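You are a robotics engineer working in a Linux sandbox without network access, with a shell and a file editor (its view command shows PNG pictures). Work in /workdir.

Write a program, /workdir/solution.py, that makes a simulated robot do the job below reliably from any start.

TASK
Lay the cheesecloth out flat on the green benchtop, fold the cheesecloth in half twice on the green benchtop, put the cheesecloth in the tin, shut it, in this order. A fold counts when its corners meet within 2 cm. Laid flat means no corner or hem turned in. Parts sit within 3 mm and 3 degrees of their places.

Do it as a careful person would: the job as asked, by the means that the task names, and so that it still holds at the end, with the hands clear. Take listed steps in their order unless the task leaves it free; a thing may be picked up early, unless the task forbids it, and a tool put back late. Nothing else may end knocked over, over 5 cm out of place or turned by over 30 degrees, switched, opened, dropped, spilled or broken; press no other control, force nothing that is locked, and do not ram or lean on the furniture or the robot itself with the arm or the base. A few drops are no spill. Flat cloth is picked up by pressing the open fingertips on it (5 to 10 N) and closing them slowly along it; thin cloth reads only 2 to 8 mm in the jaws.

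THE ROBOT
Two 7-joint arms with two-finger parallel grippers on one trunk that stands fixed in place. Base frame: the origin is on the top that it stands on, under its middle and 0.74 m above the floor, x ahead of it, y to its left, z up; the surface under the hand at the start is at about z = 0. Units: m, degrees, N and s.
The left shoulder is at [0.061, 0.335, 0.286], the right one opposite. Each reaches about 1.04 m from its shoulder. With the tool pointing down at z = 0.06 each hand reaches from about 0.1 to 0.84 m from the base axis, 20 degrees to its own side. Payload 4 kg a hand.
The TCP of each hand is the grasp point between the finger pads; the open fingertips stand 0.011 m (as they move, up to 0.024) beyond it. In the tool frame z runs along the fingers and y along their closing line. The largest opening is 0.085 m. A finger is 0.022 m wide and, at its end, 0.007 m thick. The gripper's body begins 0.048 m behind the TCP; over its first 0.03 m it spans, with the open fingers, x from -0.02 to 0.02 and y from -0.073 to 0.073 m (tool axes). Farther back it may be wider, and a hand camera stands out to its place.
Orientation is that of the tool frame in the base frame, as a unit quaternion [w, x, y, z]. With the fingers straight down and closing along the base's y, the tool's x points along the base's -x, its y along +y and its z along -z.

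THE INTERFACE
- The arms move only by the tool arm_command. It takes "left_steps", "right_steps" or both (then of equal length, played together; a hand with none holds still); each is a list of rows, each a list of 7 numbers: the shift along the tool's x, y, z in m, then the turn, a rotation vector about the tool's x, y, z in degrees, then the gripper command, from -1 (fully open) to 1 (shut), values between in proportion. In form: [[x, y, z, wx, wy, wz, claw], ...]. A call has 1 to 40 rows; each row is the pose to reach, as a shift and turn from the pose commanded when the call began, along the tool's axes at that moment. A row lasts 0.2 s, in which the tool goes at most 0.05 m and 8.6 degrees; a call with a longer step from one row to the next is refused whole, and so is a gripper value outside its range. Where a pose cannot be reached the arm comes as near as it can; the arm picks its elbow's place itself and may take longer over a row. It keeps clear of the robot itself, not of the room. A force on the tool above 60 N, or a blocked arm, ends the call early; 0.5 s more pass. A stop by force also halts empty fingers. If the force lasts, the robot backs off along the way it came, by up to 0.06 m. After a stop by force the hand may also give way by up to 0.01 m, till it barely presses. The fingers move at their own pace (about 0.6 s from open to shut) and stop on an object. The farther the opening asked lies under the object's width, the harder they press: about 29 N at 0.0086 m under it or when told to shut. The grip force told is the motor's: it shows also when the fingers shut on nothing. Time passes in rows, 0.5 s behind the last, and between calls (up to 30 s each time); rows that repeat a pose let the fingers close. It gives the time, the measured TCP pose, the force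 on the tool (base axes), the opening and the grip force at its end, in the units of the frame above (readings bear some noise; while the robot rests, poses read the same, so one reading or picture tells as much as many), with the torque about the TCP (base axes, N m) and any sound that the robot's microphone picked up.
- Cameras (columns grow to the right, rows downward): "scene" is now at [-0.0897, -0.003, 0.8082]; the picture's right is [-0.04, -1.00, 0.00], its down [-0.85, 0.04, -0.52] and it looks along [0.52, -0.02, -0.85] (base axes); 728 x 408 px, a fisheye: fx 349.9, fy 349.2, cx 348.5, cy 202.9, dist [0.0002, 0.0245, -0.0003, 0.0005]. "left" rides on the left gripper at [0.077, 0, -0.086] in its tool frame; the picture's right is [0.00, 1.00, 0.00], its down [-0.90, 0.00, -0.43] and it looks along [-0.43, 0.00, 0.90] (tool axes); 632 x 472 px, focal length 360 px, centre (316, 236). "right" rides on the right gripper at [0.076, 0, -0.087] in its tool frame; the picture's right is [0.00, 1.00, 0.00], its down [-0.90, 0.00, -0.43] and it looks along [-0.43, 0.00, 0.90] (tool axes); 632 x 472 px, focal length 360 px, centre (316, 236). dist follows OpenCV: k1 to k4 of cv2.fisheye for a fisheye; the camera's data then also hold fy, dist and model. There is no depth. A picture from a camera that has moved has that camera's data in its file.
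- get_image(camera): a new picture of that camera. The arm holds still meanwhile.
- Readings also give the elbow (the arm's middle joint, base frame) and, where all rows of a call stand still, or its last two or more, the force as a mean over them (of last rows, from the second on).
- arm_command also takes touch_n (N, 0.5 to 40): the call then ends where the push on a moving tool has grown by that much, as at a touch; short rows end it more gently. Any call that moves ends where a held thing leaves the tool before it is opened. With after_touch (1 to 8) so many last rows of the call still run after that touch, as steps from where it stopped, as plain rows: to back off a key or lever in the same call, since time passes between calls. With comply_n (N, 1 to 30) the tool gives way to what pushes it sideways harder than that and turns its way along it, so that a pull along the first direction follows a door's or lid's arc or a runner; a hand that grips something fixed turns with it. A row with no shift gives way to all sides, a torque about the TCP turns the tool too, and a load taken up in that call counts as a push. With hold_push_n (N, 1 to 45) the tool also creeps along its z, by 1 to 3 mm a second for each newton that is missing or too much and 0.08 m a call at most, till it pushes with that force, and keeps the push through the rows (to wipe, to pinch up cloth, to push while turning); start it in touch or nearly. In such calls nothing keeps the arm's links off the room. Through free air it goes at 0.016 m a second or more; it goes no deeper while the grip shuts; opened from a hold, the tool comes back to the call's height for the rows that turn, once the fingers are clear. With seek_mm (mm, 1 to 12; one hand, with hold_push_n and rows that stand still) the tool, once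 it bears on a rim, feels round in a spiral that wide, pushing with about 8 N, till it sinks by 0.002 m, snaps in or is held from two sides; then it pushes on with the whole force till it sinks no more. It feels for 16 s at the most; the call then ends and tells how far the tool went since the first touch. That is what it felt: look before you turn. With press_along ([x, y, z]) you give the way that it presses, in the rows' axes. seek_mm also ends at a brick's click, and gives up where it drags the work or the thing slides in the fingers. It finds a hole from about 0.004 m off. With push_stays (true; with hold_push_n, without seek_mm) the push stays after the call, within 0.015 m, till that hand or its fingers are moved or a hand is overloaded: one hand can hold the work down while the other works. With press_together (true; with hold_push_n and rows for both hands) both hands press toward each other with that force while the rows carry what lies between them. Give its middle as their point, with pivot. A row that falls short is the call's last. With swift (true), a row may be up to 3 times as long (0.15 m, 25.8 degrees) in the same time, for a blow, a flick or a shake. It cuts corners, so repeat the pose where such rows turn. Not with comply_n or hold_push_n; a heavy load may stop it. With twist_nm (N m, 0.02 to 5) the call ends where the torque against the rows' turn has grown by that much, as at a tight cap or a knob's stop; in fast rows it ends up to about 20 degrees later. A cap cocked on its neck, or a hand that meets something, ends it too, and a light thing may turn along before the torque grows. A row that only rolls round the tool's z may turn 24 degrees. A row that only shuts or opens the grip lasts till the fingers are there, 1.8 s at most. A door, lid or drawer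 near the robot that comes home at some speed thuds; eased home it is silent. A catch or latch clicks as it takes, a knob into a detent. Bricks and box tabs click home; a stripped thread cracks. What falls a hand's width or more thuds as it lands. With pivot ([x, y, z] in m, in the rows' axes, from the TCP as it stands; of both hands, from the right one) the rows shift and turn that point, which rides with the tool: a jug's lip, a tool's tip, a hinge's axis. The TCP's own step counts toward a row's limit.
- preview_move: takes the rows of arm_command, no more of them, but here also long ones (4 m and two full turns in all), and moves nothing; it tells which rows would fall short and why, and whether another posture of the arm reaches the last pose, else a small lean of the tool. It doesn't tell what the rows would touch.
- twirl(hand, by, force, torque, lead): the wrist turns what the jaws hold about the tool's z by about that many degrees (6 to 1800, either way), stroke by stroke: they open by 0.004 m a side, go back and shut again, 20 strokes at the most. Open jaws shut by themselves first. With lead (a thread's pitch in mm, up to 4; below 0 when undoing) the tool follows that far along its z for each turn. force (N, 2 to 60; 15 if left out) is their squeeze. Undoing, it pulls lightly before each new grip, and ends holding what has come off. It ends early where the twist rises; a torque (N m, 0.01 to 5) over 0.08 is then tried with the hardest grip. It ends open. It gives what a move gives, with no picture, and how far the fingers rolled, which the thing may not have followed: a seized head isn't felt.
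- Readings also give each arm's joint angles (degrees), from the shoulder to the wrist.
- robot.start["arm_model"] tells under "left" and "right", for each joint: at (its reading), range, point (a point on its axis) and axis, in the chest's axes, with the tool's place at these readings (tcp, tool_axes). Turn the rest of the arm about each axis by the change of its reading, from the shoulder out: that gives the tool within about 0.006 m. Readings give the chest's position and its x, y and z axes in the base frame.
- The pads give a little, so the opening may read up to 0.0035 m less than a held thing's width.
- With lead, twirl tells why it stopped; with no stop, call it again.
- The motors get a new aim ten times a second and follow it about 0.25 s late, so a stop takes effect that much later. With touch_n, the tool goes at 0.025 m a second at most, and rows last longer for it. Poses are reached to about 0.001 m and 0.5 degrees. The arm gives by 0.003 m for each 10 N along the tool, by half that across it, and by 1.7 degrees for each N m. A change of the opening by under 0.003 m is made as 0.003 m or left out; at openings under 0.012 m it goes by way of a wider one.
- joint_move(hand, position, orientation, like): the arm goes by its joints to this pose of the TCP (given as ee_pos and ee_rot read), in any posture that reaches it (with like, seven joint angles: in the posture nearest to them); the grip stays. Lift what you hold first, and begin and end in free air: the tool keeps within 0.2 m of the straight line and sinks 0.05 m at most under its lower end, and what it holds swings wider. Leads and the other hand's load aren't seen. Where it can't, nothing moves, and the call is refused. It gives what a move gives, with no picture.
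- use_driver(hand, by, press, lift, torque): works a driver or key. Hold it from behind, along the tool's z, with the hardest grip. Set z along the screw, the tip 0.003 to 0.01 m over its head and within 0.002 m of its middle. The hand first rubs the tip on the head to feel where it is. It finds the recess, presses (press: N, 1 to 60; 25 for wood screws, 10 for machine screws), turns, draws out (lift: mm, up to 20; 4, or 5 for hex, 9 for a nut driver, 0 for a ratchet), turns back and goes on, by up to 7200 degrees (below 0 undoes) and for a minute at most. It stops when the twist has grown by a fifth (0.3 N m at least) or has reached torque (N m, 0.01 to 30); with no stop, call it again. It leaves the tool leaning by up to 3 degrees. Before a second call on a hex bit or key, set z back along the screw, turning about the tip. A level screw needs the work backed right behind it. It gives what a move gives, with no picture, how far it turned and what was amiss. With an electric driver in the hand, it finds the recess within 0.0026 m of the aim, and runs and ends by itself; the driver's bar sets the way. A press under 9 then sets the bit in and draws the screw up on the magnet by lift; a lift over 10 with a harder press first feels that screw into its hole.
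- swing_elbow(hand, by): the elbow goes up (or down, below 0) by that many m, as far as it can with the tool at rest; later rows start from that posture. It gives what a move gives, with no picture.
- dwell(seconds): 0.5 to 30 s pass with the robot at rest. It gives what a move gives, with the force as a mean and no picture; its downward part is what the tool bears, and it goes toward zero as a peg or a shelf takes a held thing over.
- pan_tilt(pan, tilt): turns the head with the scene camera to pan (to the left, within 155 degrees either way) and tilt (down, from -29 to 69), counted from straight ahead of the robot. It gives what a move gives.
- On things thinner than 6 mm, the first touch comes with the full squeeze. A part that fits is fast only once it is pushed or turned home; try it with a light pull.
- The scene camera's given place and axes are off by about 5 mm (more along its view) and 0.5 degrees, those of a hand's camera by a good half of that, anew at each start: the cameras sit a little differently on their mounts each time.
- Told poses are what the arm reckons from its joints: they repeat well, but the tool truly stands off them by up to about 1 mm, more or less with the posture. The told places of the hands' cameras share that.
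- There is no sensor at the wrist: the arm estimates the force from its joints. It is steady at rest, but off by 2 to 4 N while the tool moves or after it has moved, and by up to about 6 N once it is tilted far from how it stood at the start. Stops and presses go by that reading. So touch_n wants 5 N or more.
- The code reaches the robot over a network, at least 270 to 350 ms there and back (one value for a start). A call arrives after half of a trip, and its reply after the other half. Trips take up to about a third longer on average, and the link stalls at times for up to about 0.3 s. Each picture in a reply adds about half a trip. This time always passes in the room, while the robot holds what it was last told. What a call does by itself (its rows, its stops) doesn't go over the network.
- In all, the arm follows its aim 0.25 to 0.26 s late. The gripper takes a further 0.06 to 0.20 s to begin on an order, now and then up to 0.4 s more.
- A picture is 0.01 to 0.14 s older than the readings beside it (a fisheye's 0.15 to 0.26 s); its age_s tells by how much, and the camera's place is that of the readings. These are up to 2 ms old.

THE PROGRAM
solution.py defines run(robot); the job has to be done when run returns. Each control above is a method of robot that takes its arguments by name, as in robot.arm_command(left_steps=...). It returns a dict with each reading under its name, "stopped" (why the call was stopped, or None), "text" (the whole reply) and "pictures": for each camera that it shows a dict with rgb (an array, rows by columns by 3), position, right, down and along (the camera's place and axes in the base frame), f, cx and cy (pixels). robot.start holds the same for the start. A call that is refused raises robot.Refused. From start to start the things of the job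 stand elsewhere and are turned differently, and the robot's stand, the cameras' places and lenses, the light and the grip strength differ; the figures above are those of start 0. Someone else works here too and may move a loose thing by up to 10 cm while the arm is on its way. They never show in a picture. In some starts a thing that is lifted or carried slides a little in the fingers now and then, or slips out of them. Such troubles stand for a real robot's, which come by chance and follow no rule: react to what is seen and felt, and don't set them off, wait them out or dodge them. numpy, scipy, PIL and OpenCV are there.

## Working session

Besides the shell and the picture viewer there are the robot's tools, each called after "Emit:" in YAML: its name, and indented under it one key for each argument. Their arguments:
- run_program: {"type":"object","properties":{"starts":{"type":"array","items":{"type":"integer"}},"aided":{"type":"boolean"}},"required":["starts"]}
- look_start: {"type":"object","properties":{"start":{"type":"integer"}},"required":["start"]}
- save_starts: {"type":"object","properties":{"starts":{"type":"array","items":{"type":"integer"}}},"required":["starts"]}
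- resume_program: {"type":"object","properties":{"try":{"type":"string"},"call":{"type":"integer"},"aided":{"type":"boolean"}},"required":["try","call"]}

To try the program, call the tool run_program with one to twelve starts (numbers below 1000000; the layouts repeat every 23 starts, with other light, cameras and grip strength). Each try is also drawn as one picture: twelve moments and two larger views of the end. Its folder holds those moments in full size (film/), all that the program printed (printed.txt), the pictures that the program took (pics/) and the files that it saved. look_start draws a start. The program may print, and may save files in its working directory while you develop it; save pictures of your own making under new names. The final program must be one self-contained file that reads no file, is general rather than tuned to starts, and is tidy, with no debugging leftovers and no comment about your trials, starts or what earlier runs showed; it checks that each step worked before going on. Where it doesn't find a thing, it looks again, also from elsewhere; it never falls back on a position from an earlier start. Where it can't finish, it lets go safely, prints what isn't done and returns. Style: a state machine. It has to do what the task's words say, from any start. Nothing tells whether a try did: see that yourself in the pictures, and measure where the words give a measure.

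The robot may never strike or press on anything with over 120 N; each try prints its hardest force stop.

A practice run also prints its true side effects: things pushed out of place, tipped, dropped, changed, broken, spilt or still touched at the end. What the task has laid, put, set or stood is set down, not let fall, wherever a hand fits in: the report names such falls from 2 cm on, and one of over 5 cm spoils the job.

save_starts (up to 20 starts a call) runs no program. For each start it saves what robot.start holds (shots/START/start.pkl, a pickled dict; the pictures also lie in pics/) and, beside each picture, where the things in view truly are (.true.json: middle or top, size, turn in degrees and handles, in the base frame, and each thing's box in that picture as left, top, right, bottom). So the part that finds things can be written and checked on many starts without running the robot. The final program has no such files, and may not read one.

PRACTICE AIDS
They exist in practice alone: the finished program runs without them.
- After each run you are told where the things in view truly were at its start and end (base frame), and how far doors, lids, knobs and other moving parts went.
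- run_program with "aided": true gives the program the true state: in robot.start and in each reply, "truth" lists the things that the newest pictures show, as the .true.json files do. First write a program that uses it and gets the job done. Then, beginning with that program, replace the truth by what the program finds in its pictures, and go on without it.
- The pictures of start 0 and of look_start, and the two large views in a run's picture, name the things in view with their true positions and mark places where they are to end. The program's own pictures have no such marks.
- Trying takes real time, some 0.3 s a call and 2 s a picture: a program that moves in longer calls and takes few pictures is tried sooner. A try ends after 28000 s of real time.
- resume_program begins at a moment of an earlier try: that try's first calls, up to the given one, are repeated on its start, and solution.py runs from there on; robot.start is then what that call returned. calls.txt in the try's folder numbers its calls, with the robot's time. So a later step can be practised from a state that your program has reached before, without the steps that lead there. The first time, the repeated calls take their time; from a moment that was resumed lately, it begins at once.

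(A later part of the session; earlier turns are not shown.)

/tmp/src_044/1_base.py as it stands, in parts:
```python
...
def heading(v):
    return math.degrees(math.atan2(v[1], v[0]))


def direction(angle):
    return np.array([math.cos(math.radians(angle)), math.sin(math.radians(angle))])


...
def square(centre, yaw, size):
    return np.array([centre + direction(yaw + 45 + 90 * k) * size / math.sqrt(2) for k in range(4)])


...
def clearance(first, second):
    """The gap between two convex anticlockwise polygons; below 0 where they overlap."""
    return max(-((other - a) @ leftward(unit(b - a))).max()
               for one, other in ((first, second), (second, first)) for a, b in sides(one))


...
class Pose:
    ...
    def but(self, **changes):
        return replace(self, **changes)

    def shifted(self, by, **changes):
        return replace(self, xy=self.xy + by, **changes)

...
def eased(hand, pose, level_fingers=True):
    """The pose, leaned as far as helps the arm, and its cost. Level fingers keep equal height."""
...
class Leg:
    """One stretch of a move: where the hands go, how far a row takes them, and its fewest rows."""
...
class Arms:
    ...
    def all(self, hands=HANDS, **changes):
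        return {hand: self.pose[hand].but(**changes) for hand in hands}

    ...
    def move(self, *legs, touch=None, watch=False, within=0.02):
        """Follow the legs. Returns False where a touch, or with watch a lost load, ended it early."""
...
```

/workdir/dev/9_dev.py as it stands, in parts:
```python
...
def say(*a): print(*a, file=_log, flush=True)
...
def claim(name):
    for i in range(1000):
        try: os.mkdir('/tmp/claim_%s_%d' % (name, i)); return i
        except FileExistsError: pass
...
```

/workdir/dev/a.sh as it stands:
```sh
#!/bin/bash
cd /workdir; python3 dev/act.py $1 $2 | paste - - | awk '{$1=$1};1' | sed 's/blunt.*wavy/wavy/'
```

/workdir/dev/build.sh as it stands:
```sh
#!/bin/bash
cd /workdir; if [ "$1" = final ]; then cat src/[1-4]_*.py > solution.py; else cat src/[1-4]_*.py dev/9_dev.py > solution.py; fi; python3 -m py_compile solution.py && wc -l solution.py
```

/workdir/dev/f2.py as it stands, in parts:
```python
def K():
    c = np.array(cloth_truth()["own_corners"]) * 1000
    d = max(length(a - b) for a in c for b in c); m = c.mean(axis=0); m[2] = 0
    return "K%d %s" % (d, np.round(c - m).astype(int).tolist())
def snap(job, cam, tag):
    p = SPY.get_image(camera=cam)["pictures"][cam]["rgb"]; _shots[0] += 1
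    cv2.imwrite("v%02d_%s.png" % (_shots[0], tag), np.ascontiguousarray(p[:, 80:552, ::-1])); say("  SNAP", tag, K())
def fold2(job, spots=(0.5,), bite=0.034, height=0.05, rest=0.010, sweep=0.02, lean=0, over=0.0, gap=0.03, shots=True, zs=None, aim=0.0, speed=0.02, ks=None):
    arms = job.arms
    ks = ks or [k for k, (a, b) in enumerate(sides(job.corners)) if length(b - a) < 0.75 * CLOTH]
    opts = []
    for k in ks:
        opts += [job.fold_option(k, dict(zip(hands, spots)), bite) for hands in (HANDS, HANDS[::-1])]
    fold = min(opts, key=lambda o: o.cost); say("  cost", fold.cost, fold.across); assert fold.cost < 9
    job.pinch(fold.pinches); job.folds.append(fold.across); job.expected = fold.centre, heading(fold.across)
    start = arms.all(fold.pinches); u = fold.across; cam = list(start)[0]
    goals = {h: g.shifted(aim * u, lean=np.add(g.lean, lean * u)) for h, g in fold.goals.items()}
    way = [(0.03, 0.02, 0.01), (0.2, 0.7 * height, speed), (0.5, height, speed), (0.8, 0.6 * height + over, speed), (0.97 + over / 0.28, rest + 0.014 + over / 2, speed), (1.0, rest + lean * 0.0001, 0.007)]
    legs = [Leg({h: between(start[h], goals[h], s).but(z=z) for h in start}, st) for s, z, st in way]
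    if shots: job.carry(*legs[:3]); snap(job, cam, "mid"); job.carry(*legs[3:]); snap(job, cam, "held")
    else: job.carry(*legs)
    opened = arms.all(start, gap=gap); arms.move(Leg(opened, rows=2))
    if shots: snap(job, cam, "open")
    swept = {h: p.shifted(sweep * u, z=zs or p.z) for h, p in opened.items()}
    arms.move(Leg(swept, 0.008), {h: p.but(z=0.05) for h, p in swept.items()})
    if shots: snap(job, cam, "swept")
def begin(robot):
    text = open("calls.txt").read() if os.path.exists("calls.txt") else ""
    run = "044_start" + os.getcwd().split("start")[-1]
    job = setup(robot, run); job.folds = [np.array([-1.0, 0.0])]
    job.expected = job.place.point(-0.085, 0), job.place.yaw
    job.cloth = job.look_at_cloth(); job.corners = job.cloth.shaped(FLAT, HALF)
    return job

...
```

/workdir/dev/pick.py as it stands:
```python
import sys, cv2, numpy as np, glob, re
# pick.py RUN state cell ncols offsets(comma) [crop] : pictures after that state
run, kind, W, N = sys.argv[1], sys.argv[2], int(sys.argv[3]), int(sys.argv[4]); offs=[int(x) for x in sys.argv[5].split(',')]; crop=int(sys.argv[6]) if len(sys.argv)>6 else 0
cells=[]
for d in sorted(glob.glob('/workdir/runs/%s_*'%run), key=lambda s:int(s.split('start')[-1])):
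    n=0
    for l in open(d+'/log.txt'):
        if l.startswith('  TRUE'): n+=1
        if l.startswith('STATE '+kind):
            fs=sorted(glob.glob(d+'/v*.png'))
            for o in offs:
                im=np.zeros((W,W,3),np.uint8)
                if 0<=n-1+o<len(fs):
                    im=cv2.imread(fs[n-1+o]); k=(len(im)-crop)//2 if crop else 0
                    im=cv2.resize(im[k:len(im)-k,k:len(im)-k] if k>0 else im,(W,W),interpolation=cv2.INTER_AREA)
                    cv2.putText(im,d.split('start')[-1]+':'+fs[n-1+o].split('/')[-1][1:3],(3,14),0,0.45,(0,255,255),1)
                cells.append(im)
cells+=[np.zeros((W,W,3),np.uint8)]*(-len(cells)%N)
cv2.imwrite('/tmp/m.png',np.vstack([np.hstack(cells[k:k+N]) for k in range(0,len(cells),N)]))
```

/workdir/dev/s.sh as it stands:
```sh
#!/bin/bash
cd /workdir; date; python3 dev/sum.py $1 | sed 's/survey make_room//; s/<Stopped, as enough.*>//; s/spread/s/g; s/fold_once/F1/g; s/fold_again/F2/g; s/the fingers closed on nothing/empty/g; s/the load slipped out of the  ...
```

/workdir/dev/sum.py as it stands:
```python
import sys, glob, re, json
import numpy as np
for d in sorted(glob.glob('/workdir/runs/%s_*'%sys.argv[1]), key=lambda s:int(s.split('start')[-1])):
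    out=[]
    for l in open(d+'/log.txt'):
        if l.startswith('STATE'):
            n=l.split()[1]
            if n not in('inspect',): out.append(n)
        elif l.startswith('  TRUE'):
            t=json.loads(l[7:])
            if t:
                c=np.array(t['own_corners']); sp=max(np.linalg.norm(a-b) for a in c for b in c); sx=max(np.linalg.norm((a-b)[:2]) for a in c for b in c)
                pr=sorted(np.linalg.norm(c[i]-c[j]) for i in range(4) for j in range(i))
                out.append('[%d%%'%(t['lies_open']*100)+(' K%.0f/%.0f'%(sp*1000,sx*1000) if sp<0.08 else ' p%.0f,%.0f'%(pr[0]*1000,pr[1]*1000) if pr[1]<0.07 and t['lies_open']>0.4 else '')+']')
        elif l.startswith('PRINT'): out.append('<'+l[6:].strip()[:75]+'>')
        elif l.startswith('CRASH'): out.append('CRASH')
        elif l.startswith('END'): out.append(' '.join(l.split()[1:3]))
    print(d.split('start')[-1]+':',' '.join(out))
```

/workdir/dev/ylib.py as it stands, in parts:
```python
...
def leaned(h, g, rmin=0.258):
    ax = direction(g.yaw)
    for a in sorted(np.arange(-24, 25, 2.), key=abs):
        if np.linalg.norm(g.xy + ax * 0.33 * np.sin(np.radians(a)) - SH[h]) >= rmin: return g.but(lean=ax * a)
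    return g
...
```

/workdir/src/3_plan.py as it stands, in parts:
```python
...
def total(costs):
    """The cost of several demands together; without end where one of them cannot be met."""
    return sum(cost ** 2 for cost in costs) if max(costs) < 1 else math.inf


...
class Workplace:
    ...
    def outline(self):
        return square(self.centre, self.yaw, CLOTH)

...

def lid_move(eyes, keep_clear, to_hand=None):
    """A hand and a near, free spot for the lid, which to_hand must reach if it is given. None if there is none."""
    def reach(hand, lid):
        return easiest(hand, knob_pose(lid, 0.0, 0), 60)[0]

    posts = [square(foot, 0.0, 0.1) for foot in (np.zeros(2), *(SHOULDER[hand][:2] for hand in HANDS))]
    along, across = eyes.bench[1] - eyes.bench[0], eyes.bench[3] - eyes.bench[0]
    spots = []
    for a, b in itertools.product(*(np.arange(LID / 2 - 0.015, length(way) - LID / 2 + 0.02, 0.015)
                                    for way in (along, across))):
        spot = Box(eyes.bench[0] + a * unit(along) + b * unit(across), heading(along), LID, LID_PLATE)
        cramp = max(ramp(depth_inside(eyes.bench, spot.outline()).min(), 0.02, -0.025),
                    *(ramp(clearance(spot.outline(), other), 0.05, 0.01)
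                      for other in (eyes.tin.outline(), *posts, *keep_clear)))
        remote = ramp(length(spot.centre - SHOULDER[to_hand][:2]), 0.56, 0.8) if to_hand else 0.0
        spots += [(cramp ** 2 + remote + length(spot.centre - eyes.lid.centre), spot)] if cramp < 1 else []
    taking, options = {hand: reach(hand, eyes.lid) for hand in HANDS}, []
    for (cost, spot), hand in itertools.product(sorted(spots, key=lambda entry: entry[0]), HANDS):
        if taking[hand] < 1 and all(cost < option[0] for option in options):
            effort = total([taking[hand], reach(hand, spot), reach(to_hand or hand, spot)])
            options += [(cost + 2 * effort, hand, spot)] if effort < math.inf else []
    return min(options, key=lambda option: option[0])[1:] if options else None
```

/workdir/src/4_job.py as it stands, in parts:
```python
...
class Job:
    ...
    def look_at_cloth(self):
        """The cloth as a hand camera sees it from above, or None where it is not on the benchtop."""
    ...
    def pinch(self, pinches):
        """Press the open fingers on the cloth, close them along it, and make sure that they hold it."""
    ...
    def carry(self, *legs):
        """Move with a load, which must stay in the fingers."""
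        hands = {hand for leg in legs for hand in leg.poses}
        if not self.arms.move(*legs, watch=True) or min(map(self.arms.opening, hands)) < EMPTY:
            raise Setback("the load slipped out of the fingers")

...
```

Emit:
run_program:
  starts: [0,1,2,3,4,5,6,7,8,9,10,11]
  aided: true

```text
start 0: the program ran to its end; ended at 433 s after 210 calls; force stops 0; side effects: none; picture: runs/057_start0/film.png
truly, at the start (base frame, m): cheesecloth middle [0.363, -0.005, 0.021], its own corners [[0.33, -0.099, 0.001], [0.294, 0.02, 0.001], [0.263, 0.051, 0.03], [0.48, -0.039, 0.001]], 25% lying open; green benchtop top [0.28, -0.05, 0.0], turned -90.0 degrees; cloth tin top [0.351, 0.32, 0.004], turned 64.0 degrees; tin middle [0.351, 0.32, 0.023], turned 64.0 degrees; blue tin lid middle [0.354, -0.369, 0.022], turned -25.0 degrees
truly, at the end (base frame, m): cheesecloth middle [0.329, 0.283, 0.017], its own corners [[0.321, 0.41, 0.012], [0.211, 0.184, 0.001], [0.312, 0.42, 0.014], [0.317, 0.42, 0.01]], 32% lying open; green benchtop top [0.28, -0.05, 0.0], turned -90.0 degrees; cloth tin top [0.351, 0.32, 0.004], turned 64.0 degrees; tin middle [0.351, 0.32, 0.023], turned 64.0 degrees; blue tin lid middle [0.362, -0.471, 0.022], turned 0.0 degrees

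start 1: the program ran to its end; ended at 483 s after 226 calls; force stops 0; side effects: none; picture: runs/057_start1/film.png
truly, at the start (base frame, m): cheesecloth middle [0.416, -0.023, 0.02], its own corners [[0.339, -0.086, 0.001], [0.355, 0.043, 0.001], [0.379, 0.076, 0.038], [0.511, -0.107, 0.001]], 27% lying open; green benchtop top [0.28, -0.05, 0.0], turned -90.0 degrees; cloth tin top [0.3, 0.342, 0.004], turned -75.0 degrees; tin middle [0.3, 0.342, 0.023], turned -75.0 degrees; blue tin lid middle [0.43, -0.336, 0.022], turned 11.0 degrees
truly, at the end (base frame, m): cheesecloth middle [0.283, 0.269, 0.023], its own corners [[0.336, 0.448, 0.019], [0.246, 0.177, 0.001], [0.265, 0.179, 0.001], [0.341, 0.446, 0.017]], 33% lying open; green benchtop top [0.28, -0.05, 0.0], turned -90.0 degrees; cloth tin top [0.3, 0.342, 0.004], turned -75.0 degrees; tin middle [0.3, 0.342, 0.023], turned -75.0 degrees; blue tin lid middle [0.434, -0.452, 0.022], turned 0.0 degrees

start 2: the program ran to its end; ended at 505 s after 169 calls; force stops 0; side effects: none; picture: runs/057_start2/film.png
truly, at the start (base frame, m): cheesecloth middle [0.336, 0.224, 0.02], its own corners [[0.254, 0.161, 0.001], [0.264, 0.288, 0.001], [0.283, 0.318, 0.037], [0.417, 0.129, 0.001]], 28% lying open; green benchtop top [0.18, 0.25, 0.0], turned -90.0 degrees; cloth tin top [0.262, 0.541, 0.004], turned -98.0 degrees; tin middle [0.262, 0.541, 0.023], turned -98.0 degrees; blue tin lid middle [0.224, -0.03, 0.022], turned 95.0 degrees
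truly, at the end (base frame, m): cheesecloth middle [0.41, -0.014, 0.005], its own corners [[0.483, -0.26, 0.001], [0.271, -0.028, 0.001], [0.45, 0.233, 0.011], [0.296, 0.01, 0.001]], 53% lying open; green benchtop top [0.18, 0.25, 0.0], turned -90.0 degrees; cloth tin top [0.262, 0.541, 0.004], turned -98.0 degrees; tin middle [0.262, 0.541, 0.023], turned -98.0 degrees; blue tin lid middle [-0.036, 0.628, 0.022], turned 96.0 degrees

start 3: the program ran to its end; ended at 308 s after 114 calls; force stops 0; side effects: none; picture: runs/057_start3/film.png
truly, at the start (base frame, m): cheesecloth middle [0.419, 0.119, 0.02], its own corners [[0.321, 0.127, 0.001], [0.421, 0.192, 0.001], [0.472, 0.219, 0.04], [0.395, -0.003, 0.001]], 26% lying open; green benchtop top [0.304, 0.191, 0.0], turned -135.0 degrees; cloth tin top [0.625, 0.396, 0.004], turned -166.0 degrees; tin middle [0.625, 0.396, 0.023], turned -166.0 degrees; blue tin lid middle [0.193, -0.098, 0.022], turned 140.0 degrees
truly, at the end (base frame, m): cheesecloth middle [0.627, 0.403, 0.011], its own corners [[0.541, 0.334, 0.005], [0.562, 0.308, 0.019], [0.571, 0.3, 0.02], [0.575, 0.304, 0.01]], 26% lying open; green benchtop top [0.304, 0.191, 0.0], turned -135.0 degrees; cloth tin top [0.625, 0.396, 0.004], turned -166.0 degrees; tin middle [0.625, 0.396, 0.023], turned -166.0 degrees; blue tin lid middle [0.523, 0.706, 0.022], turned 134.0 degrees

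start 4: the program ran to its end; ended at 479 s after 178 calls; force stops 0; side effects: none; picture: runs/057_start4/film.png
truly, at the start (base frame, m): cheesecloth middle [0.474, -0.049, 0.021], its own corners [[0.415, -0.137, 0.001], [0.412, -0.01, 0.001], [0.412, 0.079, 0.007], [0.553, -0.136, 0.002]], 29% lying open; green benchtop top [0.28, -0.05, 0.0], turned -90.0 degrees; cloth tin top [0.433, 0.358, 0.004], turned 179.0 degrees; tin middle [0.433, 0.358, 0.023], turned 179.0 degrees; blue tin lid middle [0.324, -0.34, 0.022], turned 112.0 degrees
truly, at the end (base frame, m): cheesecloth middle [0.298, 0.059, 0.006], its own corners [[0.224, 0.163, 0.003], [0.227, 0.168, 0.002], [0.202, -0.037, 0.004], [0.26, 0.129, 0.014]], 31% lying open; green benchtop top [0.28, -0.05, 0.0], turned -90.0 degrees; cloth tin top [0.433, 0.358, 0.004], turned 179.0 degrees; tin middle [0.433, 0.358, 0.023], turned 179.0 degrees; blue tin lid middle [0.325, -0.4, 0.022], turned 90.0 degrees

start 5: the program ran to its end; ended at 291 s after 112 calls; force stops 0; side effects: none; picture: runs/057_start5/film.png
truly, at the start (base frame, m): cheesecloth middle [0.413, 0.042, 0.019], its own corners [[0.349, -0.036, 0.001], [0.357, 0.082, 0.001], [0.363, 0.103, 0.026], [0.517, -0.047, 0.001]], 27% lying open; green benchtop top [0.23, 0.0, 0.0], turned -90.0 degrees; cloth tin top [0.345, 0.309, 0.004], turned 10.0 degrees; tin middle [0.345, 0.309, 0.023], turned 10.0 degrees; blue tin lid middle [0.323, -0.327, 0.022], turned 78.0 degrees
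truly, at the end (base frame, m): cheesecloth middle [0.334, 0.29, 0.024], its own corners [[0.261, 0.376, 0.012], [0.259, 0.346, 0.005], [0.344, 0.378, 0.005], [0.274, 0.385, 0.013]], 20% lying open; green benchtop top [0.23, 0.0, 0.0], turned -90.0 degrees; cloth tin top [0.346, 0.321, 0.004], turned 8.0 degrees; tin middle [0.346, 0.321, 0.023], turned 8.0 degrees; blue tin lid middle [0.32, -0.449, 0.022], turned 90.0 degrees

start 6: the program ran to its end; ended at 500 s after 199 calls; force stops 0; side effects: none; picture: runs/057_start6/film.png
truly, at the start (base frame, m): cheesecloth middle [0.412, -0.067, 0.022], its own corners [[0.345, -0.144, 0.001], [0.352, -0.025, 0.001], [0.364, 0.033, 0.038], [0.54, -0.143, 0.002]], 29% lying open; green benchtop top [0.28, -0.05, 0.0], turned -90.0 degrees; cloth tin top [0.417, 0.288, 0.004], turned 81.0 degrees; tin middle [0.417, 0.288, 0.023], turned 81.0 degrees; blue tin lid middle [0.353, -0.403, 0.022], turned -30.0 degrees
truly, at the end (base frame, m): cheesecloth middle [0.522, -0.116, 0.006], its own corners [[0.559, 0.12, 0.015], [0.373, -0.154, 0.009], [0.532, -0.344, 0.013], [0.483, -0.011, 0.016]], 45% lying open; green benchtop top [0.28, -0.05, 0.0], turned -90.0 degrees; cloth tin top [0.417, 0.288, 0.004], turned 81.0 degrees; tin middle [0.417, 0.288, 0.023], turned 81.0 degrees; blue tin lid middle [0.37, -0.488, 0.022], turned 0.0 degrees

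start 7: the program ran to its end; ended at 502 s after 173 calls; force stops 0; side effects: none; picture: runs/057_start7/film.png
truly, at the start (base frame, m): cheesecloth middle [0.356, -0.048, 0.021], its own corners [[0.264, -0.091, 0.001], [0.32, 0.015, 0.002], [0.35, 0.002, 0.007], [0.423, -0.158, 0.003]], 27% lying open; green benchtop top [0.18, -0.05, 0.0], turned -90.0 degrees; cloth tin top [0.307, 0.31, 0.004], turned 176.0 degrees; tin middle [0.307, 0.31, 0.023], turned 176.0 degrees; blue tin lid middle [0.326, -0.388, 0.022], turned -131.0 degrees
truly, at the end (base frame, m): cheesecloth middle [0.405, -0.071, 0.003], its own corners [[0.506, 0.169, 0.003], [0.217, -0.007, 0.001], [0.379, -0.307, 0.01], [0.341, -0.133, 0.008]], 70% lying open; green benchtop top [0.18, -0.05, 0.0], turned -90.0 degrees; cloth tin top [0.307, 0.31, 0.004], turned 176.0 degrees; tin middle [0.307, 0.31, 0.023], turned 176.0 degrees; blue tin lid middle [0.338, -0.433, 0.022], turned -91.0 degrees

start 8: the program ran to its end; ended at 348 s after 137 calls; force stops 0; side effects: none; picture: runs/057_start8/film.png
truly, at the start (base frame, m): cheesecloth middle [0.412, 0.101, 0.019], its own corners [[0.308, 0.094, 0.001], [0.407, 0.176, 0.001], [0.436, 0.22, 0.019], [0.42, -0.017, 0.001]], 28% lying open; green benchtop top [0.304, 0.191, 0.0], turned -135.0 degrees; cloth tin top [0.646, 0.325, 0.004], turned 158.0 degrees; tin middle [0.646, 0.325, 0.023], turned 158.0 degrees; blue tin lid middle [0.222, -0.107, 0.022], turned 41.0 degrees
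truly, at the end (base frame, m): cheesecloth middle [0.646, 0.297, 0.016], its own corners [[0.599, 0.423, 0.019], [0.597, 0.412, 0.005], [0.531, 0.185, 0.003], [0.608, 0.42, 0.018]], 32% lying open; green benchtop top [0.304, 0.191, 0.0], turned -135.0 degrees; cloth tin top [0.646, 0.325, 0.004], turned 158.0 degrees; tin middle [0.646, 0.325, 0.023], turned 158.0 degrees; blue tin lid middle [0.397, 0.548, 0.022], turned 44.0 degrees

start 9: the program ran to its end; ended at 263 s after 98 calls; force stops 0; side effects: none; picture: runs/057_start9/film.png
truly, at the start (base frame, m): cheesecloth middle [0.466, -0.089, 0.02], its own corners [[0.385, -0.145, 0.001], [0.417, -0.026, 0.001], [0.441, 0.015, 0.042], [0.51, -0.183, 0.001]], 24% lying open; green benchtop top [0.28, -0.05, 0.0], turned -90.0 degrees; cloth tin top [0.42, 0.331, 0.004], turned 64.0 degrees; tin middle [0.42, 0.331, 0.023], turned 64.0 degrees; blue tin lid middle [0.35, -0.44, 0.022], turned -51.0 degrees
truly, at the end (base frame, m): cheesecloth middle [0.419, 0.329, 0.008], its own corners [[0.396, 0.424, 0.03], [0.388, 0.419, 0.005], [0.378, 0.437, 0.017], [0.387, 0.438, 0.022]], 26% lying open; green benchtop top [0.28, -0.05, 0.0], turned -90.0 degrees; cloth tin top [0.42, 0.331, 0.004], turned 64.0 degrees; tin middle [0.42, 0.331, 0.023], turned 64.0 degrees; blue tin lid middle [0.322, -0.476, 0.022], turned -90.0 degrees

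start 10: the program ran to its end; ended at 330 s after 126 calls; force stops 0; side effects: none; picture: runs/057_start10/film.png
truly, at the start (base frame, m): cheesecloth middle [0.435, 0.119, 0.02], its own corners [[0.332, 0.121, 0.001], [0.426, 0.202, 0.001], [0.478, 0.223, 0.049], [0.409, 0.016, 0.015]], 26% lying open; green benchtop top [0.304, 0.191, 0.0], turned -135.0 degrees; cloth tin top [0.648, 0.409, 0.004], turned 9.0 degrees; tin middle [0.648, 0.409, 0.023], turned 9.0 degrees; blue tin lid middle [0.201, -0.156, 0.022], turned -42.0 degrees
truly, at the end (base frame, m): cheesecloth middle [0.635, 0.404, 0.008], its own corners [[0.576, 0.303, 0.008], [0.575, 0.307, 0.028], [0.583, 0.298, 0.015], [0.583, 0.304, 0.01]], 26% lying open; green benchtop top [0.304, 0.191, 0.0], turned -135.0 degrees; cloth tin top [0.648, 0.409, 0.004], turned 9.0 degrees; tin middle [0.648, 0.409, 0.023], turned 9.0 degrees; blue tin lid middle [0.536, 0.729, 0.022], turned -45.0 degrees

start 11: the program ran to its end; ended at 498 s after 184 calls; force stops 0; side effects: none; picture: runs/057_start11/film.png
truly, at the start (base frame, m): cheesecloth middle [0.429, 0.009, 0.021], its own corners [[0.347, -0.05, 0.001], [0.359, 0.076, 0.001], [0.39, 0.068, 0.042], [0.477, -0.09, 0.001]], 24% lying open; green benchtop top [0.28, -0.05, 0.0], turned -90.0 degrees; cloth tin top [0.39, 0.426, 0.004], turned 6.0 degrees; tin middle [0.39, 0.426, 0.023], turned 6.0 degrees; blue tin lid middle [0.314, -0.289, 0.022], turned -175.0 degrees
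truly, at the end (base frame, m): cheesecloth middle [0.385, 0.433, 0.009], its own corners [[0.295, 0.494, 0.006], [0.297, 0.496, 0.005], [0.296, 0.489, 0.045], [0.322, 0.505, 0.008]], 27% lying open; green benchtop top [0.28, -0.05, 0.0], turned -90.0 degrees; cloth tin top [0.39, 0.426, 0.004], turned 6.0 degrees; tin middle [0.39, 0.426, 0.023], turned 6.0 degrees; blue tin lid middle [0.342, -0.354, 0.022], turned -180.0 degrees
```

```bash
cd /workdir; dev/s.sh 057; python3 dev/f1.py 057 | cut -c5-; dev/a.sh 057 fold_again | cut -c1-200; dev/a.sh 057 stow | cut -c1-100
```

```text
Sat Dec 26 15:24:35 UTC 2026
0:  [25%] s [98%] F1 [50% p18,19] F2 [26% K26/23] stow check_tin [32%] check_tin [32%] check_tin [32%] check_tin [32%] check_tin [32%] check_tin [32%] check_tin [32%] check_tin [32%] check_tin [32%] check_tin [32%] check_tin [32%] check_tin [32%] <Stopped, as 'check_tin' was tried too often. Not done: put it in the tin, s> t=432.0 real=612
1:  [27%] s [81%] s [99%] F1 [50% p2,3] F2 [26% K14/9] stow check_tin [33%] check_tin [33%] check_tin [33%] check_tin [33%] check_tin [33%] check_tin [33%] check_tin [33%] check_tin [33%] check_tin [33%] check_tin [33%] check_tin [33%] check_tin [33%] <Stopped, as 'check_tin' was tried too often. Not done: put it in the tin, s> t=482.4 real=730
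2:  [28%] s [35%] s [67%] s [96%] F1 [50% p3,9] F2 [26%] stow check_tin [42%] [42%] unfold s [27%] s [30%] s [45%] s  t=505.3 real=944
3:  <make_room: the knob is not between the fingers> survey make_room [26%] s [75%] s [98%] F1 [50% p3,14] F2 [25% K20/14] stow check_tin [26% K48/45]  t=307.1 real=584
4:  [28%] s [74%] s [96%] iron [96%] F1 [50% p11,14] F2 [26% K23/23] stow check_tin [33%] [33%] unfold [28%] s [69%] s [96%] F1 [50% p6,26] F2  t=478.7 real=904
5:  [27%] s [48%] s [80%] s [98%] iron [98%] F1 [51% p7,10] F2 [26% K20/19] stow check_tin [20%]  t=290.4 real=574
6:  <make_room: the knob is not between the fingers> survey make_room [28%] s [84%] s [98%] F1 [55% p23,24] F2 [28% K30/30] unfold <unfold: slip> [28%] s <s: empty> [28%] s [68%] s [97%] F1 [51% p38,68] s <s: empty> [49%] s  t=500.0 real=951
7:  [27%] s [36%] s [51%] s [96%] F1 [51% p7,11] F2 [34%] unfold [36%] s [44%] s [52%] s [36%] s [31%] s  t=501.4 real=948
8:  [28%] s [93%] s [98%] iron [98%] iron [99%] s [98%] iron [99%] F1 [51% p5,16] F2 [26% K36/30] stow check_tin [32%]  t=347.7 real=617
9:  [24%] s [86%] s [99%] F1 [51% p8,11] F2 [26% K30/13] stow check_tin [26% K27/22]  t=262.1 real=498
10:  <make_room: slip> survey make_room [26%] s [87%] s [98%] iron [99%] F1 [51% p3,6] F2 [26% K15/9] stow check_tin [26% K20/12]  t=329.5 real=610
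11:  [24%] s [82%] s [99%] F1 [52% p7,8] F2 [26% K16/14] stow check_tin [35%] [35%] unfold s [46%] s [86%] s [100%] iron [99%] F1 [51% p11,22] F2 [26% K47/47] stow check_tin [27% K48/31]  t=497.1 real=983
start0 {F1_BITE:0.031,F1_SPOT:0.1} curl [4 1] open ['0.0029', '0.0024']  [-5 1 z18/1 moved 17] [10 0 z17/1 moved 6]
start1 {F1_BITE:0.031,F1_SPOT:0.045} curl [15 11] open ['0.0016', '0.0021']  [0 0 z3/1 moved 9] [0 -2 z5/3 moved 2]
start10 {F1_BITE:0.031,F1_SPOT:0.045} curl [11  1] open ['0.0016', '0.002']  [-352 8 z2/11 moved 353] [-350 19 z1/10 moved 13]
start11 {F1_BITE:0.031,F1_SPOT:0.1} curl [12 11] open ['0.002', '0.0015']  [3 -7 z2/1 moved 5] [-5 -4 z1/1 moved 7]
start11 {F1_BITE:0.031,F1_SPOT:0.1} curl [ 1 10] open ['0.0015', '0.0025']  [-15 3 z17/1 moved 17] [10 2 z12/15 moved 10]
start2 {F1_BITE:0.022,F1_SPOT:0.1} curl [14 12] open ['0.002', '0.002']  [1 0 z4/2 moved 3] [-4 0 z9/1 moved 5]
start3 {F1_BITE:0.022,F1_SPOT:0.1} curl [13 11] open ['0.0021', '0.0021']  [-9 5 z10/2 moved 8] [0 2 z3/1 moved 3]
start4 {F1_BITE:0.022,F1_SPOT:0.045} curl [12  7] open ['0.0015', '0.0015']  [-13 -1 z6/12 moved 20] [-10 0 z6/1 moved 7]
start4 {F1_BITE:0.022,F1_SPOT:0.045} curl [1 7] open ['0.0015', '0.0019']  [-5 -17 z24/5 moved 8] [3 5 z2/1 moved 1]
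start5 {F1_BITE:0.022,F1_SPOT:0.045} curl [ 1 18] open ['0.0016', '0.0012']  [7 -6 z5/3 moved 4] [5 4 z1/1 moved 5]
start6 {F1_BITE:0.022,F1_SPOT:0.045} curl [12 12] open ['0.0017', '0.0017']  [-23 -3 z3/1 moved 25] [-23 -4 z4/1 moved 21]
start6 {F1_BITE:0.022,F1_SPOT:0.045} curl [5 1] open ['0.002', '0.002']  [29 23 z6/5 moved 15] [-53 40 z5/11 moved 27]
start7 {F1_BITE:0.031,F1_SPOT:0.045} curl [13 13] open ['0.0029', '0.0016']  [4 5 z3/1 moved 8] [-8 4 z10/4 moved 25]
start8 {F1_BITE:0.031,F1_SPOT:0.1} curl [21  1] open ['0.0027', '0.0017']  [-343 1 z3/2 moved 354] [-357 -18 z1/1 moved 5]
start9 {F1_BITE:0.022,F1_SPOT:0.1} curl [13  7] open ['0.002', '0.0026']  [-1 -10 z3/1 moved 20] [6 2 z4/1 moved 5]
0:04 0.5 0.04 K26 [[-4,-10,22],[1,-5,1],[-1,13,10],[4,1,7]] sides 0.1825 0.1825 0.1789 0.182 wavy 0.0067 creases 633
1:05 0.5 0.04 K14 [[-3,0,12],[-2,0,1],[0,1,3],[6,-2,12]] sides 0.1805 0.1808 0.1791 0.187 wavy 0.0054 creases 0
2:06 0.5 0.04 K96 [[-69,-12,9],[20,5,17],[24,1,7],[24,6,1]] sides 0.1773 0.1796 0.1818 0.1774 wavy 0.0040 creases 1061
3:05 0.5 0.04 K20 [[1,-6,1],[-9,1,17],[4,1,18],[5,4,9]] sides 0.1797 0.1803 0.1832 0.1822 wavy 0.0043 creases 192
4:06 0.5 0.04 K23 [[0,-5,6],[-1,12,1],[-2,1,6],[4,-9,6]] sides 0.1832 0.1778 0.1766 0.1866 wavy 0.0083 creases 1511
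5:07 0.5 0.04 K20 [[9,2,8],[-10,4,1],[-6,-2,1],[7,-4,7]] sides 0.1883 0.187 0.1816 0.1827 wavy 0.0098 creases 0
6:05 0.5 0.04 K30 [[1,11,4],[-5,14,1],[0,-10,3],[5,-14,5]] sides 0.1927 0.1789 0.1886 0.1869 wavy 0.0060 creases 0
7:06 0.5 0.04 K254 [[46,-9,8],[65,-10,10],[71,-3,4],[-182,22,1]] sides 0.2125 0.1918 0.1791 0.2964 wavy 0.0250 creases 2074
8:09 0.5 0.04 K36 [[9,3,19],[-13,7,2],[-1,6,1],[5,-17,22]] sides 0.1833 0.185 0.1789 0.1842 wavy 0.0037 creases 308
9:05 0.5 0.04 K30 [[1,-6,30],[2,2,1],[0,8,6],[-3,-4,21]] sides 0.1827 0.1811 0.1772 0.1803 wavy 0.0043 creases 398
10:06 0.5 0.04 K15 [[-2,-3,6],[-1,3,20],[6,-2,10],[-3,2,7]] sides 0.1759 0.1844 0.1864 0.1835 wavy 0.0056 creases 0
11:05 0.5 0.04 K16 [[-3,-8,9],[-4,6,1],[2,1,2],[4,0,6]] sides 0.1868 0.1821 0.1764 0.1785 wavy 0.0045 creases 7
11:13 0.5 0.04 K47 [[0,15,11],[6,10,11],[0,7,23],[-6,-32,5]] sides 0.1808 0.1806 0.1764 0.1777 wavy 0.0039 creases 197
0:05 0.04 K259 [[-14,58,12],[64,-181,1],[-27,59,14],[-23,63,10]] sides 0.1732 0.1853 0.184 0.1958 wa
1:06 0.04 K286 [[-75,120,19],[67,-129,1],[78,-113,1],[-70,122,17]] sides 0.0495 0.2377 0.195 0.2544 
2:07 0.04 K247 [[129,38,1],[-105,40,6],[-102,46,5],[78,-124,22]] sides 0.2273 0.1445 0.2054 0.1722 w
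3:06 0.04 K48 [[-21,23,5],[0,-4,19],[9,-12,20],[13,-8,10]] sides 0.1866 0.1926 0.18 0.1765 wavy 0.01
4:07 0.04 K250 [[-94,77,16],[92,-85,5],[94,-76,1],[-93,84,14]] sides 0.2289 0.092 0.1949 0.1923 wavy
5:08 0.04 K91 [[-19,-14,12],[2,-36,5],[35,49,5],[-17,1,13]] sides 0.1807 0.1541 0.1865 0.1351 wavy 0
8:10 0.04 K248 [[-64,11,19],[-53,10,5],[178,-40,3],[-62,20,18]] sides 0.168 0.2286 0.1709 0.1972 wav
9:06 0.05 K27 [[9,6,30],[10,-4,5],[-11,-5,17],[-8,3,22]] sides 0.1796 0.1758 0.1832 0.1815 wavy 0.00
10:07 0.04 K20 [[-3,0,8],[-4,4,28],[4,-5,15],[4,1,10]] sides 0.1824 0.1791 0.1786 0.1813 wavy 0.0069
11:06 0.04 K249 [[-94,68,17],[111,-74,13],[80,-57,1],[-97,62,13]] sides 0.2106 0.1155 0.1943 0.1874 
11:14 0.05 K48 [[-3,-7,6],[-3,-4,5],[1,-9,45],[5,21,8]] sides 0.1846 0.1788 0.1776 0.2023 wavy 0.014
```

```bash
cd /workdir; python3 dev/pick.py 057 fold_again 250 6 1 240
```

```text
(no output)
```

View /tmp/m.png

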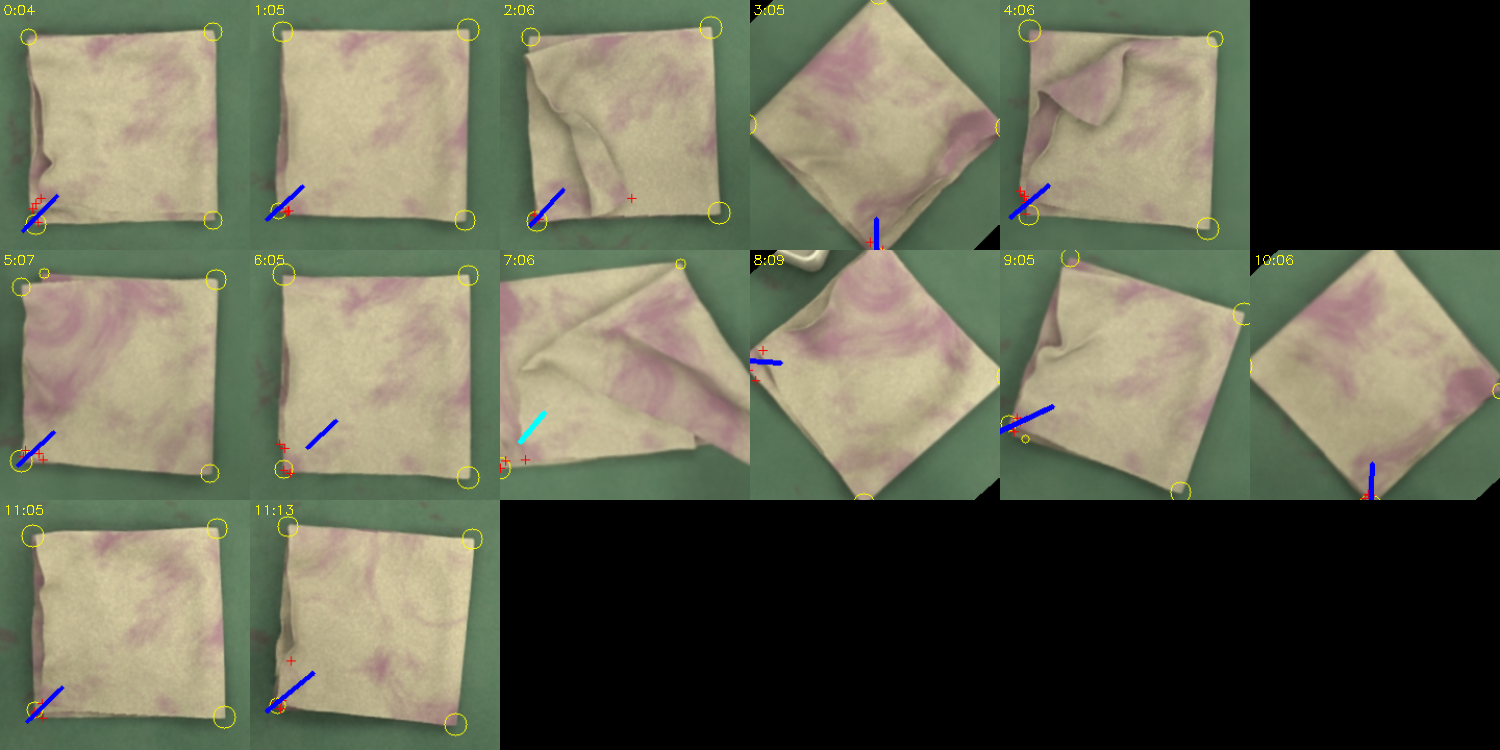

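```bash
cd /workdir; for s in 2 4 9 0 6 7 1; do echo -n "$s: "; awk '/get_image/{g=$1} /STATE fold_once/{printf "F1 %s ", g} /STATE fold_again/{printf "F2 %s ", g} /STATE stow/{printf "ST %s ", g}' runs/057_start$s/log.txt; echo; done
python3 - <<'EOF'
p='/workdir/dev/f2.py'; s=open(p).read()
s=s.replace('"044_start"','RUN + "_start"').replace("shots=True","shots=False").replace("ks=None):","ks=None, tilt=3.0, hand=None):")
s=s.replace("job.folds = [np.array([-1.0, 0.0])]","job.folds = [-direction(job.place.yaw)]")
a=s.index("    fold = min(opts"); b=s.index("    way = [")
s=s[:a]+'''    def leaned(o):
        if o.cost == math.inf: return o
        g = {h: eased(h, p.but(lean=lean * o.across, z=0.012)) for h, p in o.goals.items()}
        hit = any(clearance(square(p.xy + (0.06 + sweep) * o.across, heading(o.across), 0.07), job.eyes.tin.outline()) < 0 for _, p in g.values()) and lean > 27
        return replace(o, goals={h: p for h, (_, p) in g.items()}, cost=total([c for c, _ in g.values()] + [p.cost for p in o.pinches.values()] + [hit * 2]))
    fold = min(map(leaned, opts), key=lambda o: o.cost); say("  cost", fold.cost, fold.across, fold.goals); assert fold.cost < 9
    job.pinch(fold.pinches); job.folds.append(fold.across); job.expected = fold.centre, heading(fold.across)
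    start = arms.all(fold.pinches); u = fold.across; cam = list(start)[0]
    goals = {h: g.shifted(aim * u) for h, g in fold.goals.items()}
'''+s[b:]
s=s.replace("    else: job.carry(*legs)\n","    else: job.carry(*legs); say('  SNAP held', K())\n")
s=s.replace("opened = arms.all(start, gap=gap); arms.move(Leg(opened, rows=2))","opened = {h: p.shifted(u * slide * gap / 2) for h, p in arms.all(start, gap=gap).items()}; arms.move(Leg(opened, rows=3))")
s=s.replace('    if shots: snap(job, cam, "open")\n','    snap(job, cam, "open") if shots else say("  SNAP open", K())\n').replace("hand=None):","slide=0):")
open(p,'w').write(s)
EOF
cat > dev/variant.py <<'EOF'
exec(open("/workdir/dev/f2.py").read(), globals()); RUN = "057"
def experiment(robot):
    job = begin(robot)
    kw = [dict(lean=40, sweep=0.0, gap=0.035, slide=1), dict(lean=25, sweep=0.01, gap=0.05, slide=1), dict(lean=0, sweep=0.01, gap=0.07, slide=1)][claim("x58") % 3]
    say("VARIANT", kw); fold2(job, height=0.06, rest=0.011, **kw); job.look_at_cloth(); say("  RESULT", K())
EOF
dev/build.sh
```

```text
2: F1 #75 F2 #86 ST #97 
4: F1 #76 F2 #86 ST #96 F1 #158 F2 #168 
9: F1 #66 F2 #77 ST #87 
0: F1 #46 F2 #56 ST #66 
6: F1 #80 F2 #90 F1 #157 
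7: F1 #72 F2 #82 
1: F1 #61 F2 #74 ST #84 
1756 solution.py
```

Emit:
resume_program:
  try: "057_start2"
  call: 86
  aided: true

```text
start 2: the program ran to its end; ended at 293 s after 15 calls; force stops 0; side effects: none; picture: runs/058_start2/film.png
truly, at the start (base frame, m): cheesecloth middle [0.336, 0.224, 0.02], its own corners [[0.254, 0.161, 0.001], [0.264, 0.288, 0.001], [0.283, 0.318, 0.037], [0.417, 0.129, 0.001]], 28% lying open; green benchtop top [0.18, 0.25, 0.0], turned -90.0 degrees; cloth tin top [0.262, 0.541, 0.004], turned -98.0 degrees; tin middle [0.262, 0.541, 0.023], turned -98.0 degrees; blue tin lid middle [0.224, -0.03, 0.022], turned 95.0 degrees
truly, at the end (base frame, m): cheesecloth middle [0.236, -0.122, 0.005], its own corners [[0.153, -0.209, 0.001], [0.151, -0.209, 0.005], [0.164, -0.215, 0.01], [0.161, -0.204, 0.009]], 26% lying open; green benchtop top [0.18, 0.25, 0.0], turned -90.0 degrees; tin middle [0.262, 0.541, 0.023], turned -98.0 degrees; blue tin lid middle [-0.036, 0.628, 0.022], turned 96.0 degrees
```

Emit:
resume_program:
  try: "057_start2"
  call: 86
  aided: true

```text
start 2: the program ran to its end; ended at 297 s after 16 calls; force stops 0; side effects: none; picture: runs/059_start2/film.png
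truly, at the start (base frame, m): cheesecloth middle [0.336, 0.224, 0.02], its own corners [[0.254, 0.161, 0.001], [0.264, 0.288, 0.001], [0.283, 0.318, 0.037], [0.417, 0.129, 0.001]], 28% lying open; green benchtop top [0.18, 0.25, 0.0], turned -90.0 degrees; cloth tin top [0.262, 0.541, 0.004], turned -98.0 degrees; tin middle [0.262, 0.541, 0.023], turned -98.0 degrees; blue tin lid middle [0.224, -0.03, 0.022], turned 95.0 degrees
truly, at the end (base frame, m): cheesecloth middle [0.229, 0.079, 0.005], its own corners [[0.156, 0.078, 0.012], [0.139, 0.156, 0.013], [0.144, 0.164, 0.008], [0.139, 0.164, 0.001]], 26% lying open; green benchtop top [0.18, 0.25, 0.0], turned -90.0 degrees; cloth tin top [0.262, 0.541, 0.004], turned -98.0 degrees; tin middle [0.262, 0.541, 0.023], turned -98.0 degrees; blue tin lid middle [-0.036, 0.628, 0.022], turned 96.0 degrees
```

Emit:
resume_program:
  try: "057_start2"
  call: 86
  aided: true

```text
start 2: the program ran to its end; ended at 291 s after 14 calls; force stops 0; side effects: none; picture: runs/060_start2/film.png
truly, at the start (base frame, m): cheesecloth middle [0.336, 0.224, 0.02], its own corners [[0.254, 0.161, 0.001], [0.264, 0.288, 0.001], [0.283, 0.318, 0.037], [0.417, 0.129, 0.001]], 28% lying open; green benchtop top [0.18, 0.25, 0.0], turned -90.0 degrees; cloth tin top [0.262, 0.541, 0.004], turned -98.0 degrees; tin middle [0.262, 0.541, 0.023], turned -98.0 degrees; blue tin lid middle [0.224, -0.03, 0.022], turned 95.0 degrees
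truly, at the end (base frame, m): cheesecloth middle [0.23, 0.08, 0.006], its own corners [[0.165, 0.074, 0.01], [0.145, 0.163, 0.018], [0.147, 0.166, 0.009], [0.142, 0.166, 0.001]], 26% lying open; green benchtop top [0.18, 0.25, 0.0], turned -90.0 degrees; cloth tin top [0.262, 0.541, 0.004], turned -98.0 degrees; tin middle [0.262, 0.541, 0.023], turned -98.0 degrees; blue tin lid middle [-0.036, 0.628, 0.022], turned 96.0 degrees
```

Emit:
resume_program:
  try: "057_start9"
  call: 77
  aided: true

```text
start 9: the program ran to its end; ended at 235 s after 15 calls; force stops 0; side effects: none; picture: runs/061_start9/film.png
truly, at the start (base frame, m): cheesecloth middle [0.466, -0.089, 0.02], its own corners [[0.385, -0.145, 0.001], [0.417, -0.026, 0.001], [0.441, 0.015, 0.042], [0.51, -0.183, 0.001]], 24% lying open; green benchtop top [0.28, -0.05, 0.0], turned -90.0 degrees; cloth tin top [0.42, 0.331, 0.004], turned 64.0 degrees; tin middle [0.42, 0.331, 0.023], turned 64.0 degrees; blue tin lid middle [0.35, -0.44, 0.022], turned -51.0 degrees
truly, at the end (base frame, m): cheesecloth middle [0.303, 0.055, 0.005], its own corners [[0.253, 0.156, 0.015], [0.251, 0.16, 0.001], [0.245, 0.159, 0.006], [0.258, 0.147, 0.005]], 26% lying open; green benchtop top [0.28, -0.05, 0.0], turned -90.0 degrees; cloth tin top [0.42, 0.331, 0.004], turned 64.0 degrees; tin middle [0.42, 0.331, 0.023], turned 64.0 degrees; blue tin lid middle [0.322, -0.476, 0.022], turned -90.0 degrees
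```

Emit:
resume_program:
  try: "057_start9"
  call: 77
  aided: true

```text
start 9: the program ran to its end; ended at 235 s after 14 calls; force stops 0; side effects: none; picture: runs/062_start9/film.png
truly, at the start (base frame, m): cheesecloth middle [0.466, -0.089, 0.02], its own corners [[0.385, -0.145, 0.001], [0.417, -0.026, 0.001], [0.441, 0.015, 0.042], [0.51, -0.183, 0.001]], 24% lying open; green benchtop top [0.28, -0.05, 0.0], turned -90.0 degrees; cloth tin top [0.42, 0.331, 0.004], turned 64.0 degrees; tin middle [0.42, 0.331, 0.023], turned 64.0 degrees; blue tin lid middle [0.35, -0.44, 0.022], turned -51.0 degrees
truly, at the end (base frame, m): cheesecloth middle [0.296, 0.038, 0.005], its own corners [[0.249, 0.142, 0.021], [0.246, 0.143, 0.001], [0.239, 0.142, 0.006], [0.246, 0.134, 0.006]], 26% lying open; green benchtop top [0.28, -0.05, 0.0], turned -90.0 degrees; cloth tin top [0.42, 0.331, 0.004], turned 64.0 degrees; tin middle [0.42, 0.331, 0.023], turned 64.0 degrees; blue tin lid middle [0.322, -0.476, 0.022], turned -90.0 degrees
```

Emit:
resume_program:
  try: "057_start9"
  call: 77
  aided: true

```text
start 9: the program ran to its end; ended at 231 s after 13 calls; force stops 0; side effects: none; picture: runs/063_start9/film.png
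truly, at the start (base frame, m): cheesecloth middle [0.466, -0.089, 0.02], its own corners [[0.385, -0.145, 0.001], [0.417, -0.026, 0.001], [0.441, 0.015, 0.042], [0.51, -0.183, 0.001]], 24% lying open; green benchtop top [0.28, -0.05, 0.0], turned -90.0 degrees; cloth tin top [0.42, 0.331, 0.004], turned 64.0 degrees; tin middle [0.42, 0.331, 0.023], turned 64.0 degrees; blue tin lid middle [0.35, -0.44, 0.022], turned -51.0 degrees
truly, at the end (base frame, m): cheesecloth middle [0.297, 0.037, 0.005], its own corners [[0.249, 0.14, 0.022], [0.244, 0.14, 0.001], [0.238, 0.14, 0.005], [0.253, 0.142, 0.019]], 26% lying open; green benchtop top [0.28, -0.05, 0.0], turned -90.0 degrees; cloth tin top [0.42, 0.331, 0.004], turned 64.0 degrees; tin middle [0.42, 0.331, 0.023], turned 64.0 degrees; blue tin lid middle [0.322, -0.476, 0.022], turned -90.0 degrees
```

```bash
cd /workdir; dev/r.sh 58 63 240 150; grep -h "cost" runs/0{58,59,60,61,62,63}_*/log.txt | sed 's/array//g' | cut -c1-220
```

```text
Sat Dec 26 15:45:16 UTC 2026
058_start2 VARIANT {'lean': 40, 'sweep': 0.0, 'gap': 0.035, 'slide': 1}
    held K48 [[-4,-10,1],[-6,-10,3],[6,9,44],[4,10,37]]
    open K17 [[-5,0,1],[-7,0,4],[7,-6,12],[6,6,11]]
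    RESULT K15 [[-4,0,1],[-6,0,5],[7,-6,10],[4,5,9]]
059_start2 VARIANT {'lean': 25, 'sweep': 0.01, 'gap': 0.05, 'slide': 1}
    held K106 [[17,-57,7],[8,-32,29],[-11,45,8],[-15,44,1]]
    open K88 [[12,-62,13],[-6,16,13],[0,24,8],[-6,24,1]]
    RESULT K88 [[12,-62,12],[-6,16,13],[0,24,8],[-6,24,1]]
060_start2 VARIANT {'lean': 0, 'sweep': 0.01, 'gap': 0.07, 'slide': 1}
    held K117 [[27,-62,7],[11,-30,25],[-16,46,8],[-21,46,1]]
    open K95 [[15,-68,10],[-5,21,19],[-3,24,9],[-8,24,1]]
    RESULT K95 [[15,-68,10],[-5,21,18],[-3,24,9],[-8,24,1]]
061_start9 VARIANT {'lean': 40, 'sweep': 0.0, 'gap': 0.035, 'slide': 1}
    held K86 [[2,-55,35],[-6,24,1],[-12,24,5],[16,8,8]]
    open K79 [[8,-40,52],[-6,18,1],[-12,18,6],[10,4,4]]
    RESULT K17 [[1,0,15],[-1,4,1],[-7,4,6],[6,-8,5]]
062_start9 VARIANT {'lean': 25, 'sweep': 0.01, 'gap': 0.05, 'slide': 1}
    held K87 [[1,-60,17],[-3,26,1],[-10,25,5],[12,10,22]]
    open K20 [[4,2,21],[1,3,1],[-6,2,6],[1,-6,6]]
    RESULT K20 [[4,2,21],[1,3,1],[-6,2,6],[1,-6,6]]
063_start9 VARIANT {'lean': 0, 'sweep': 0.01, 'gap': 0.07, 'slide': 1}
    held K78 [[1,-48,24],[-1,26,1],[-7,26,5],[7,-4,45]]
    open K21 [[3,0,22],[-2,0,1],[-8,0,5],[7,1,20]]
    RESULT K21 [[3,0,22],[-2,0,1],[-8,0,5],[7,2,19]]
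  cost 0.09 [ 0.03181853 -0.99949363] {'right': Pose(xy=([ 0.23831403, -0.15690869]), z=0.012, yaw=np.float64(-178.17662454294742), gap=0.0, lean=([ 21.26261456, -39.34337454]))}
  cost 0.0225 [-0.03276741  0.99946301] {'right': Pose(xy=([0.22883544, 0.13001826]), z=0.012, yaw=np.float64(-178.12222980159254), gap=0.0, lean=([-0.81918515, 24.98657518]))}
  cost 0.005625 [-0.03118164  0.9995137 ] {'left': Pose(xy=([0.22903571, 0.13001654]), z=0.012, yaw=np.float64(-358.21313396893936), gap=0.0, lean=([4.99756867, 0.1559082 ]))}
  cost 0.0 [0.31946082 0.94759943] {'left': Pose(xy=([0.31156051, 0.08846799]), z=0.012, yaw=np.float64(-198.63032148883445), gap=0.0, lean=([12.77843267, 37.90397731]))}
  cost 0.0 [0.31978389 0.94749049] {'left': Pose(xy=([0.3119056, 0.0882984]), z=0.012, yaw=np.float64(-198.6498561017554), gap=0.0, lean=([ 7.99459715, 23.68726225]))}
  cost 0.0 [0.31978389 0.94749049] {'left': Pose(xy=([0.3119056, 0.0882984]), z=0.012, yaw=np.float64(-198.6498561017554), gap=0.0, lean=([0., 0.]))}
```

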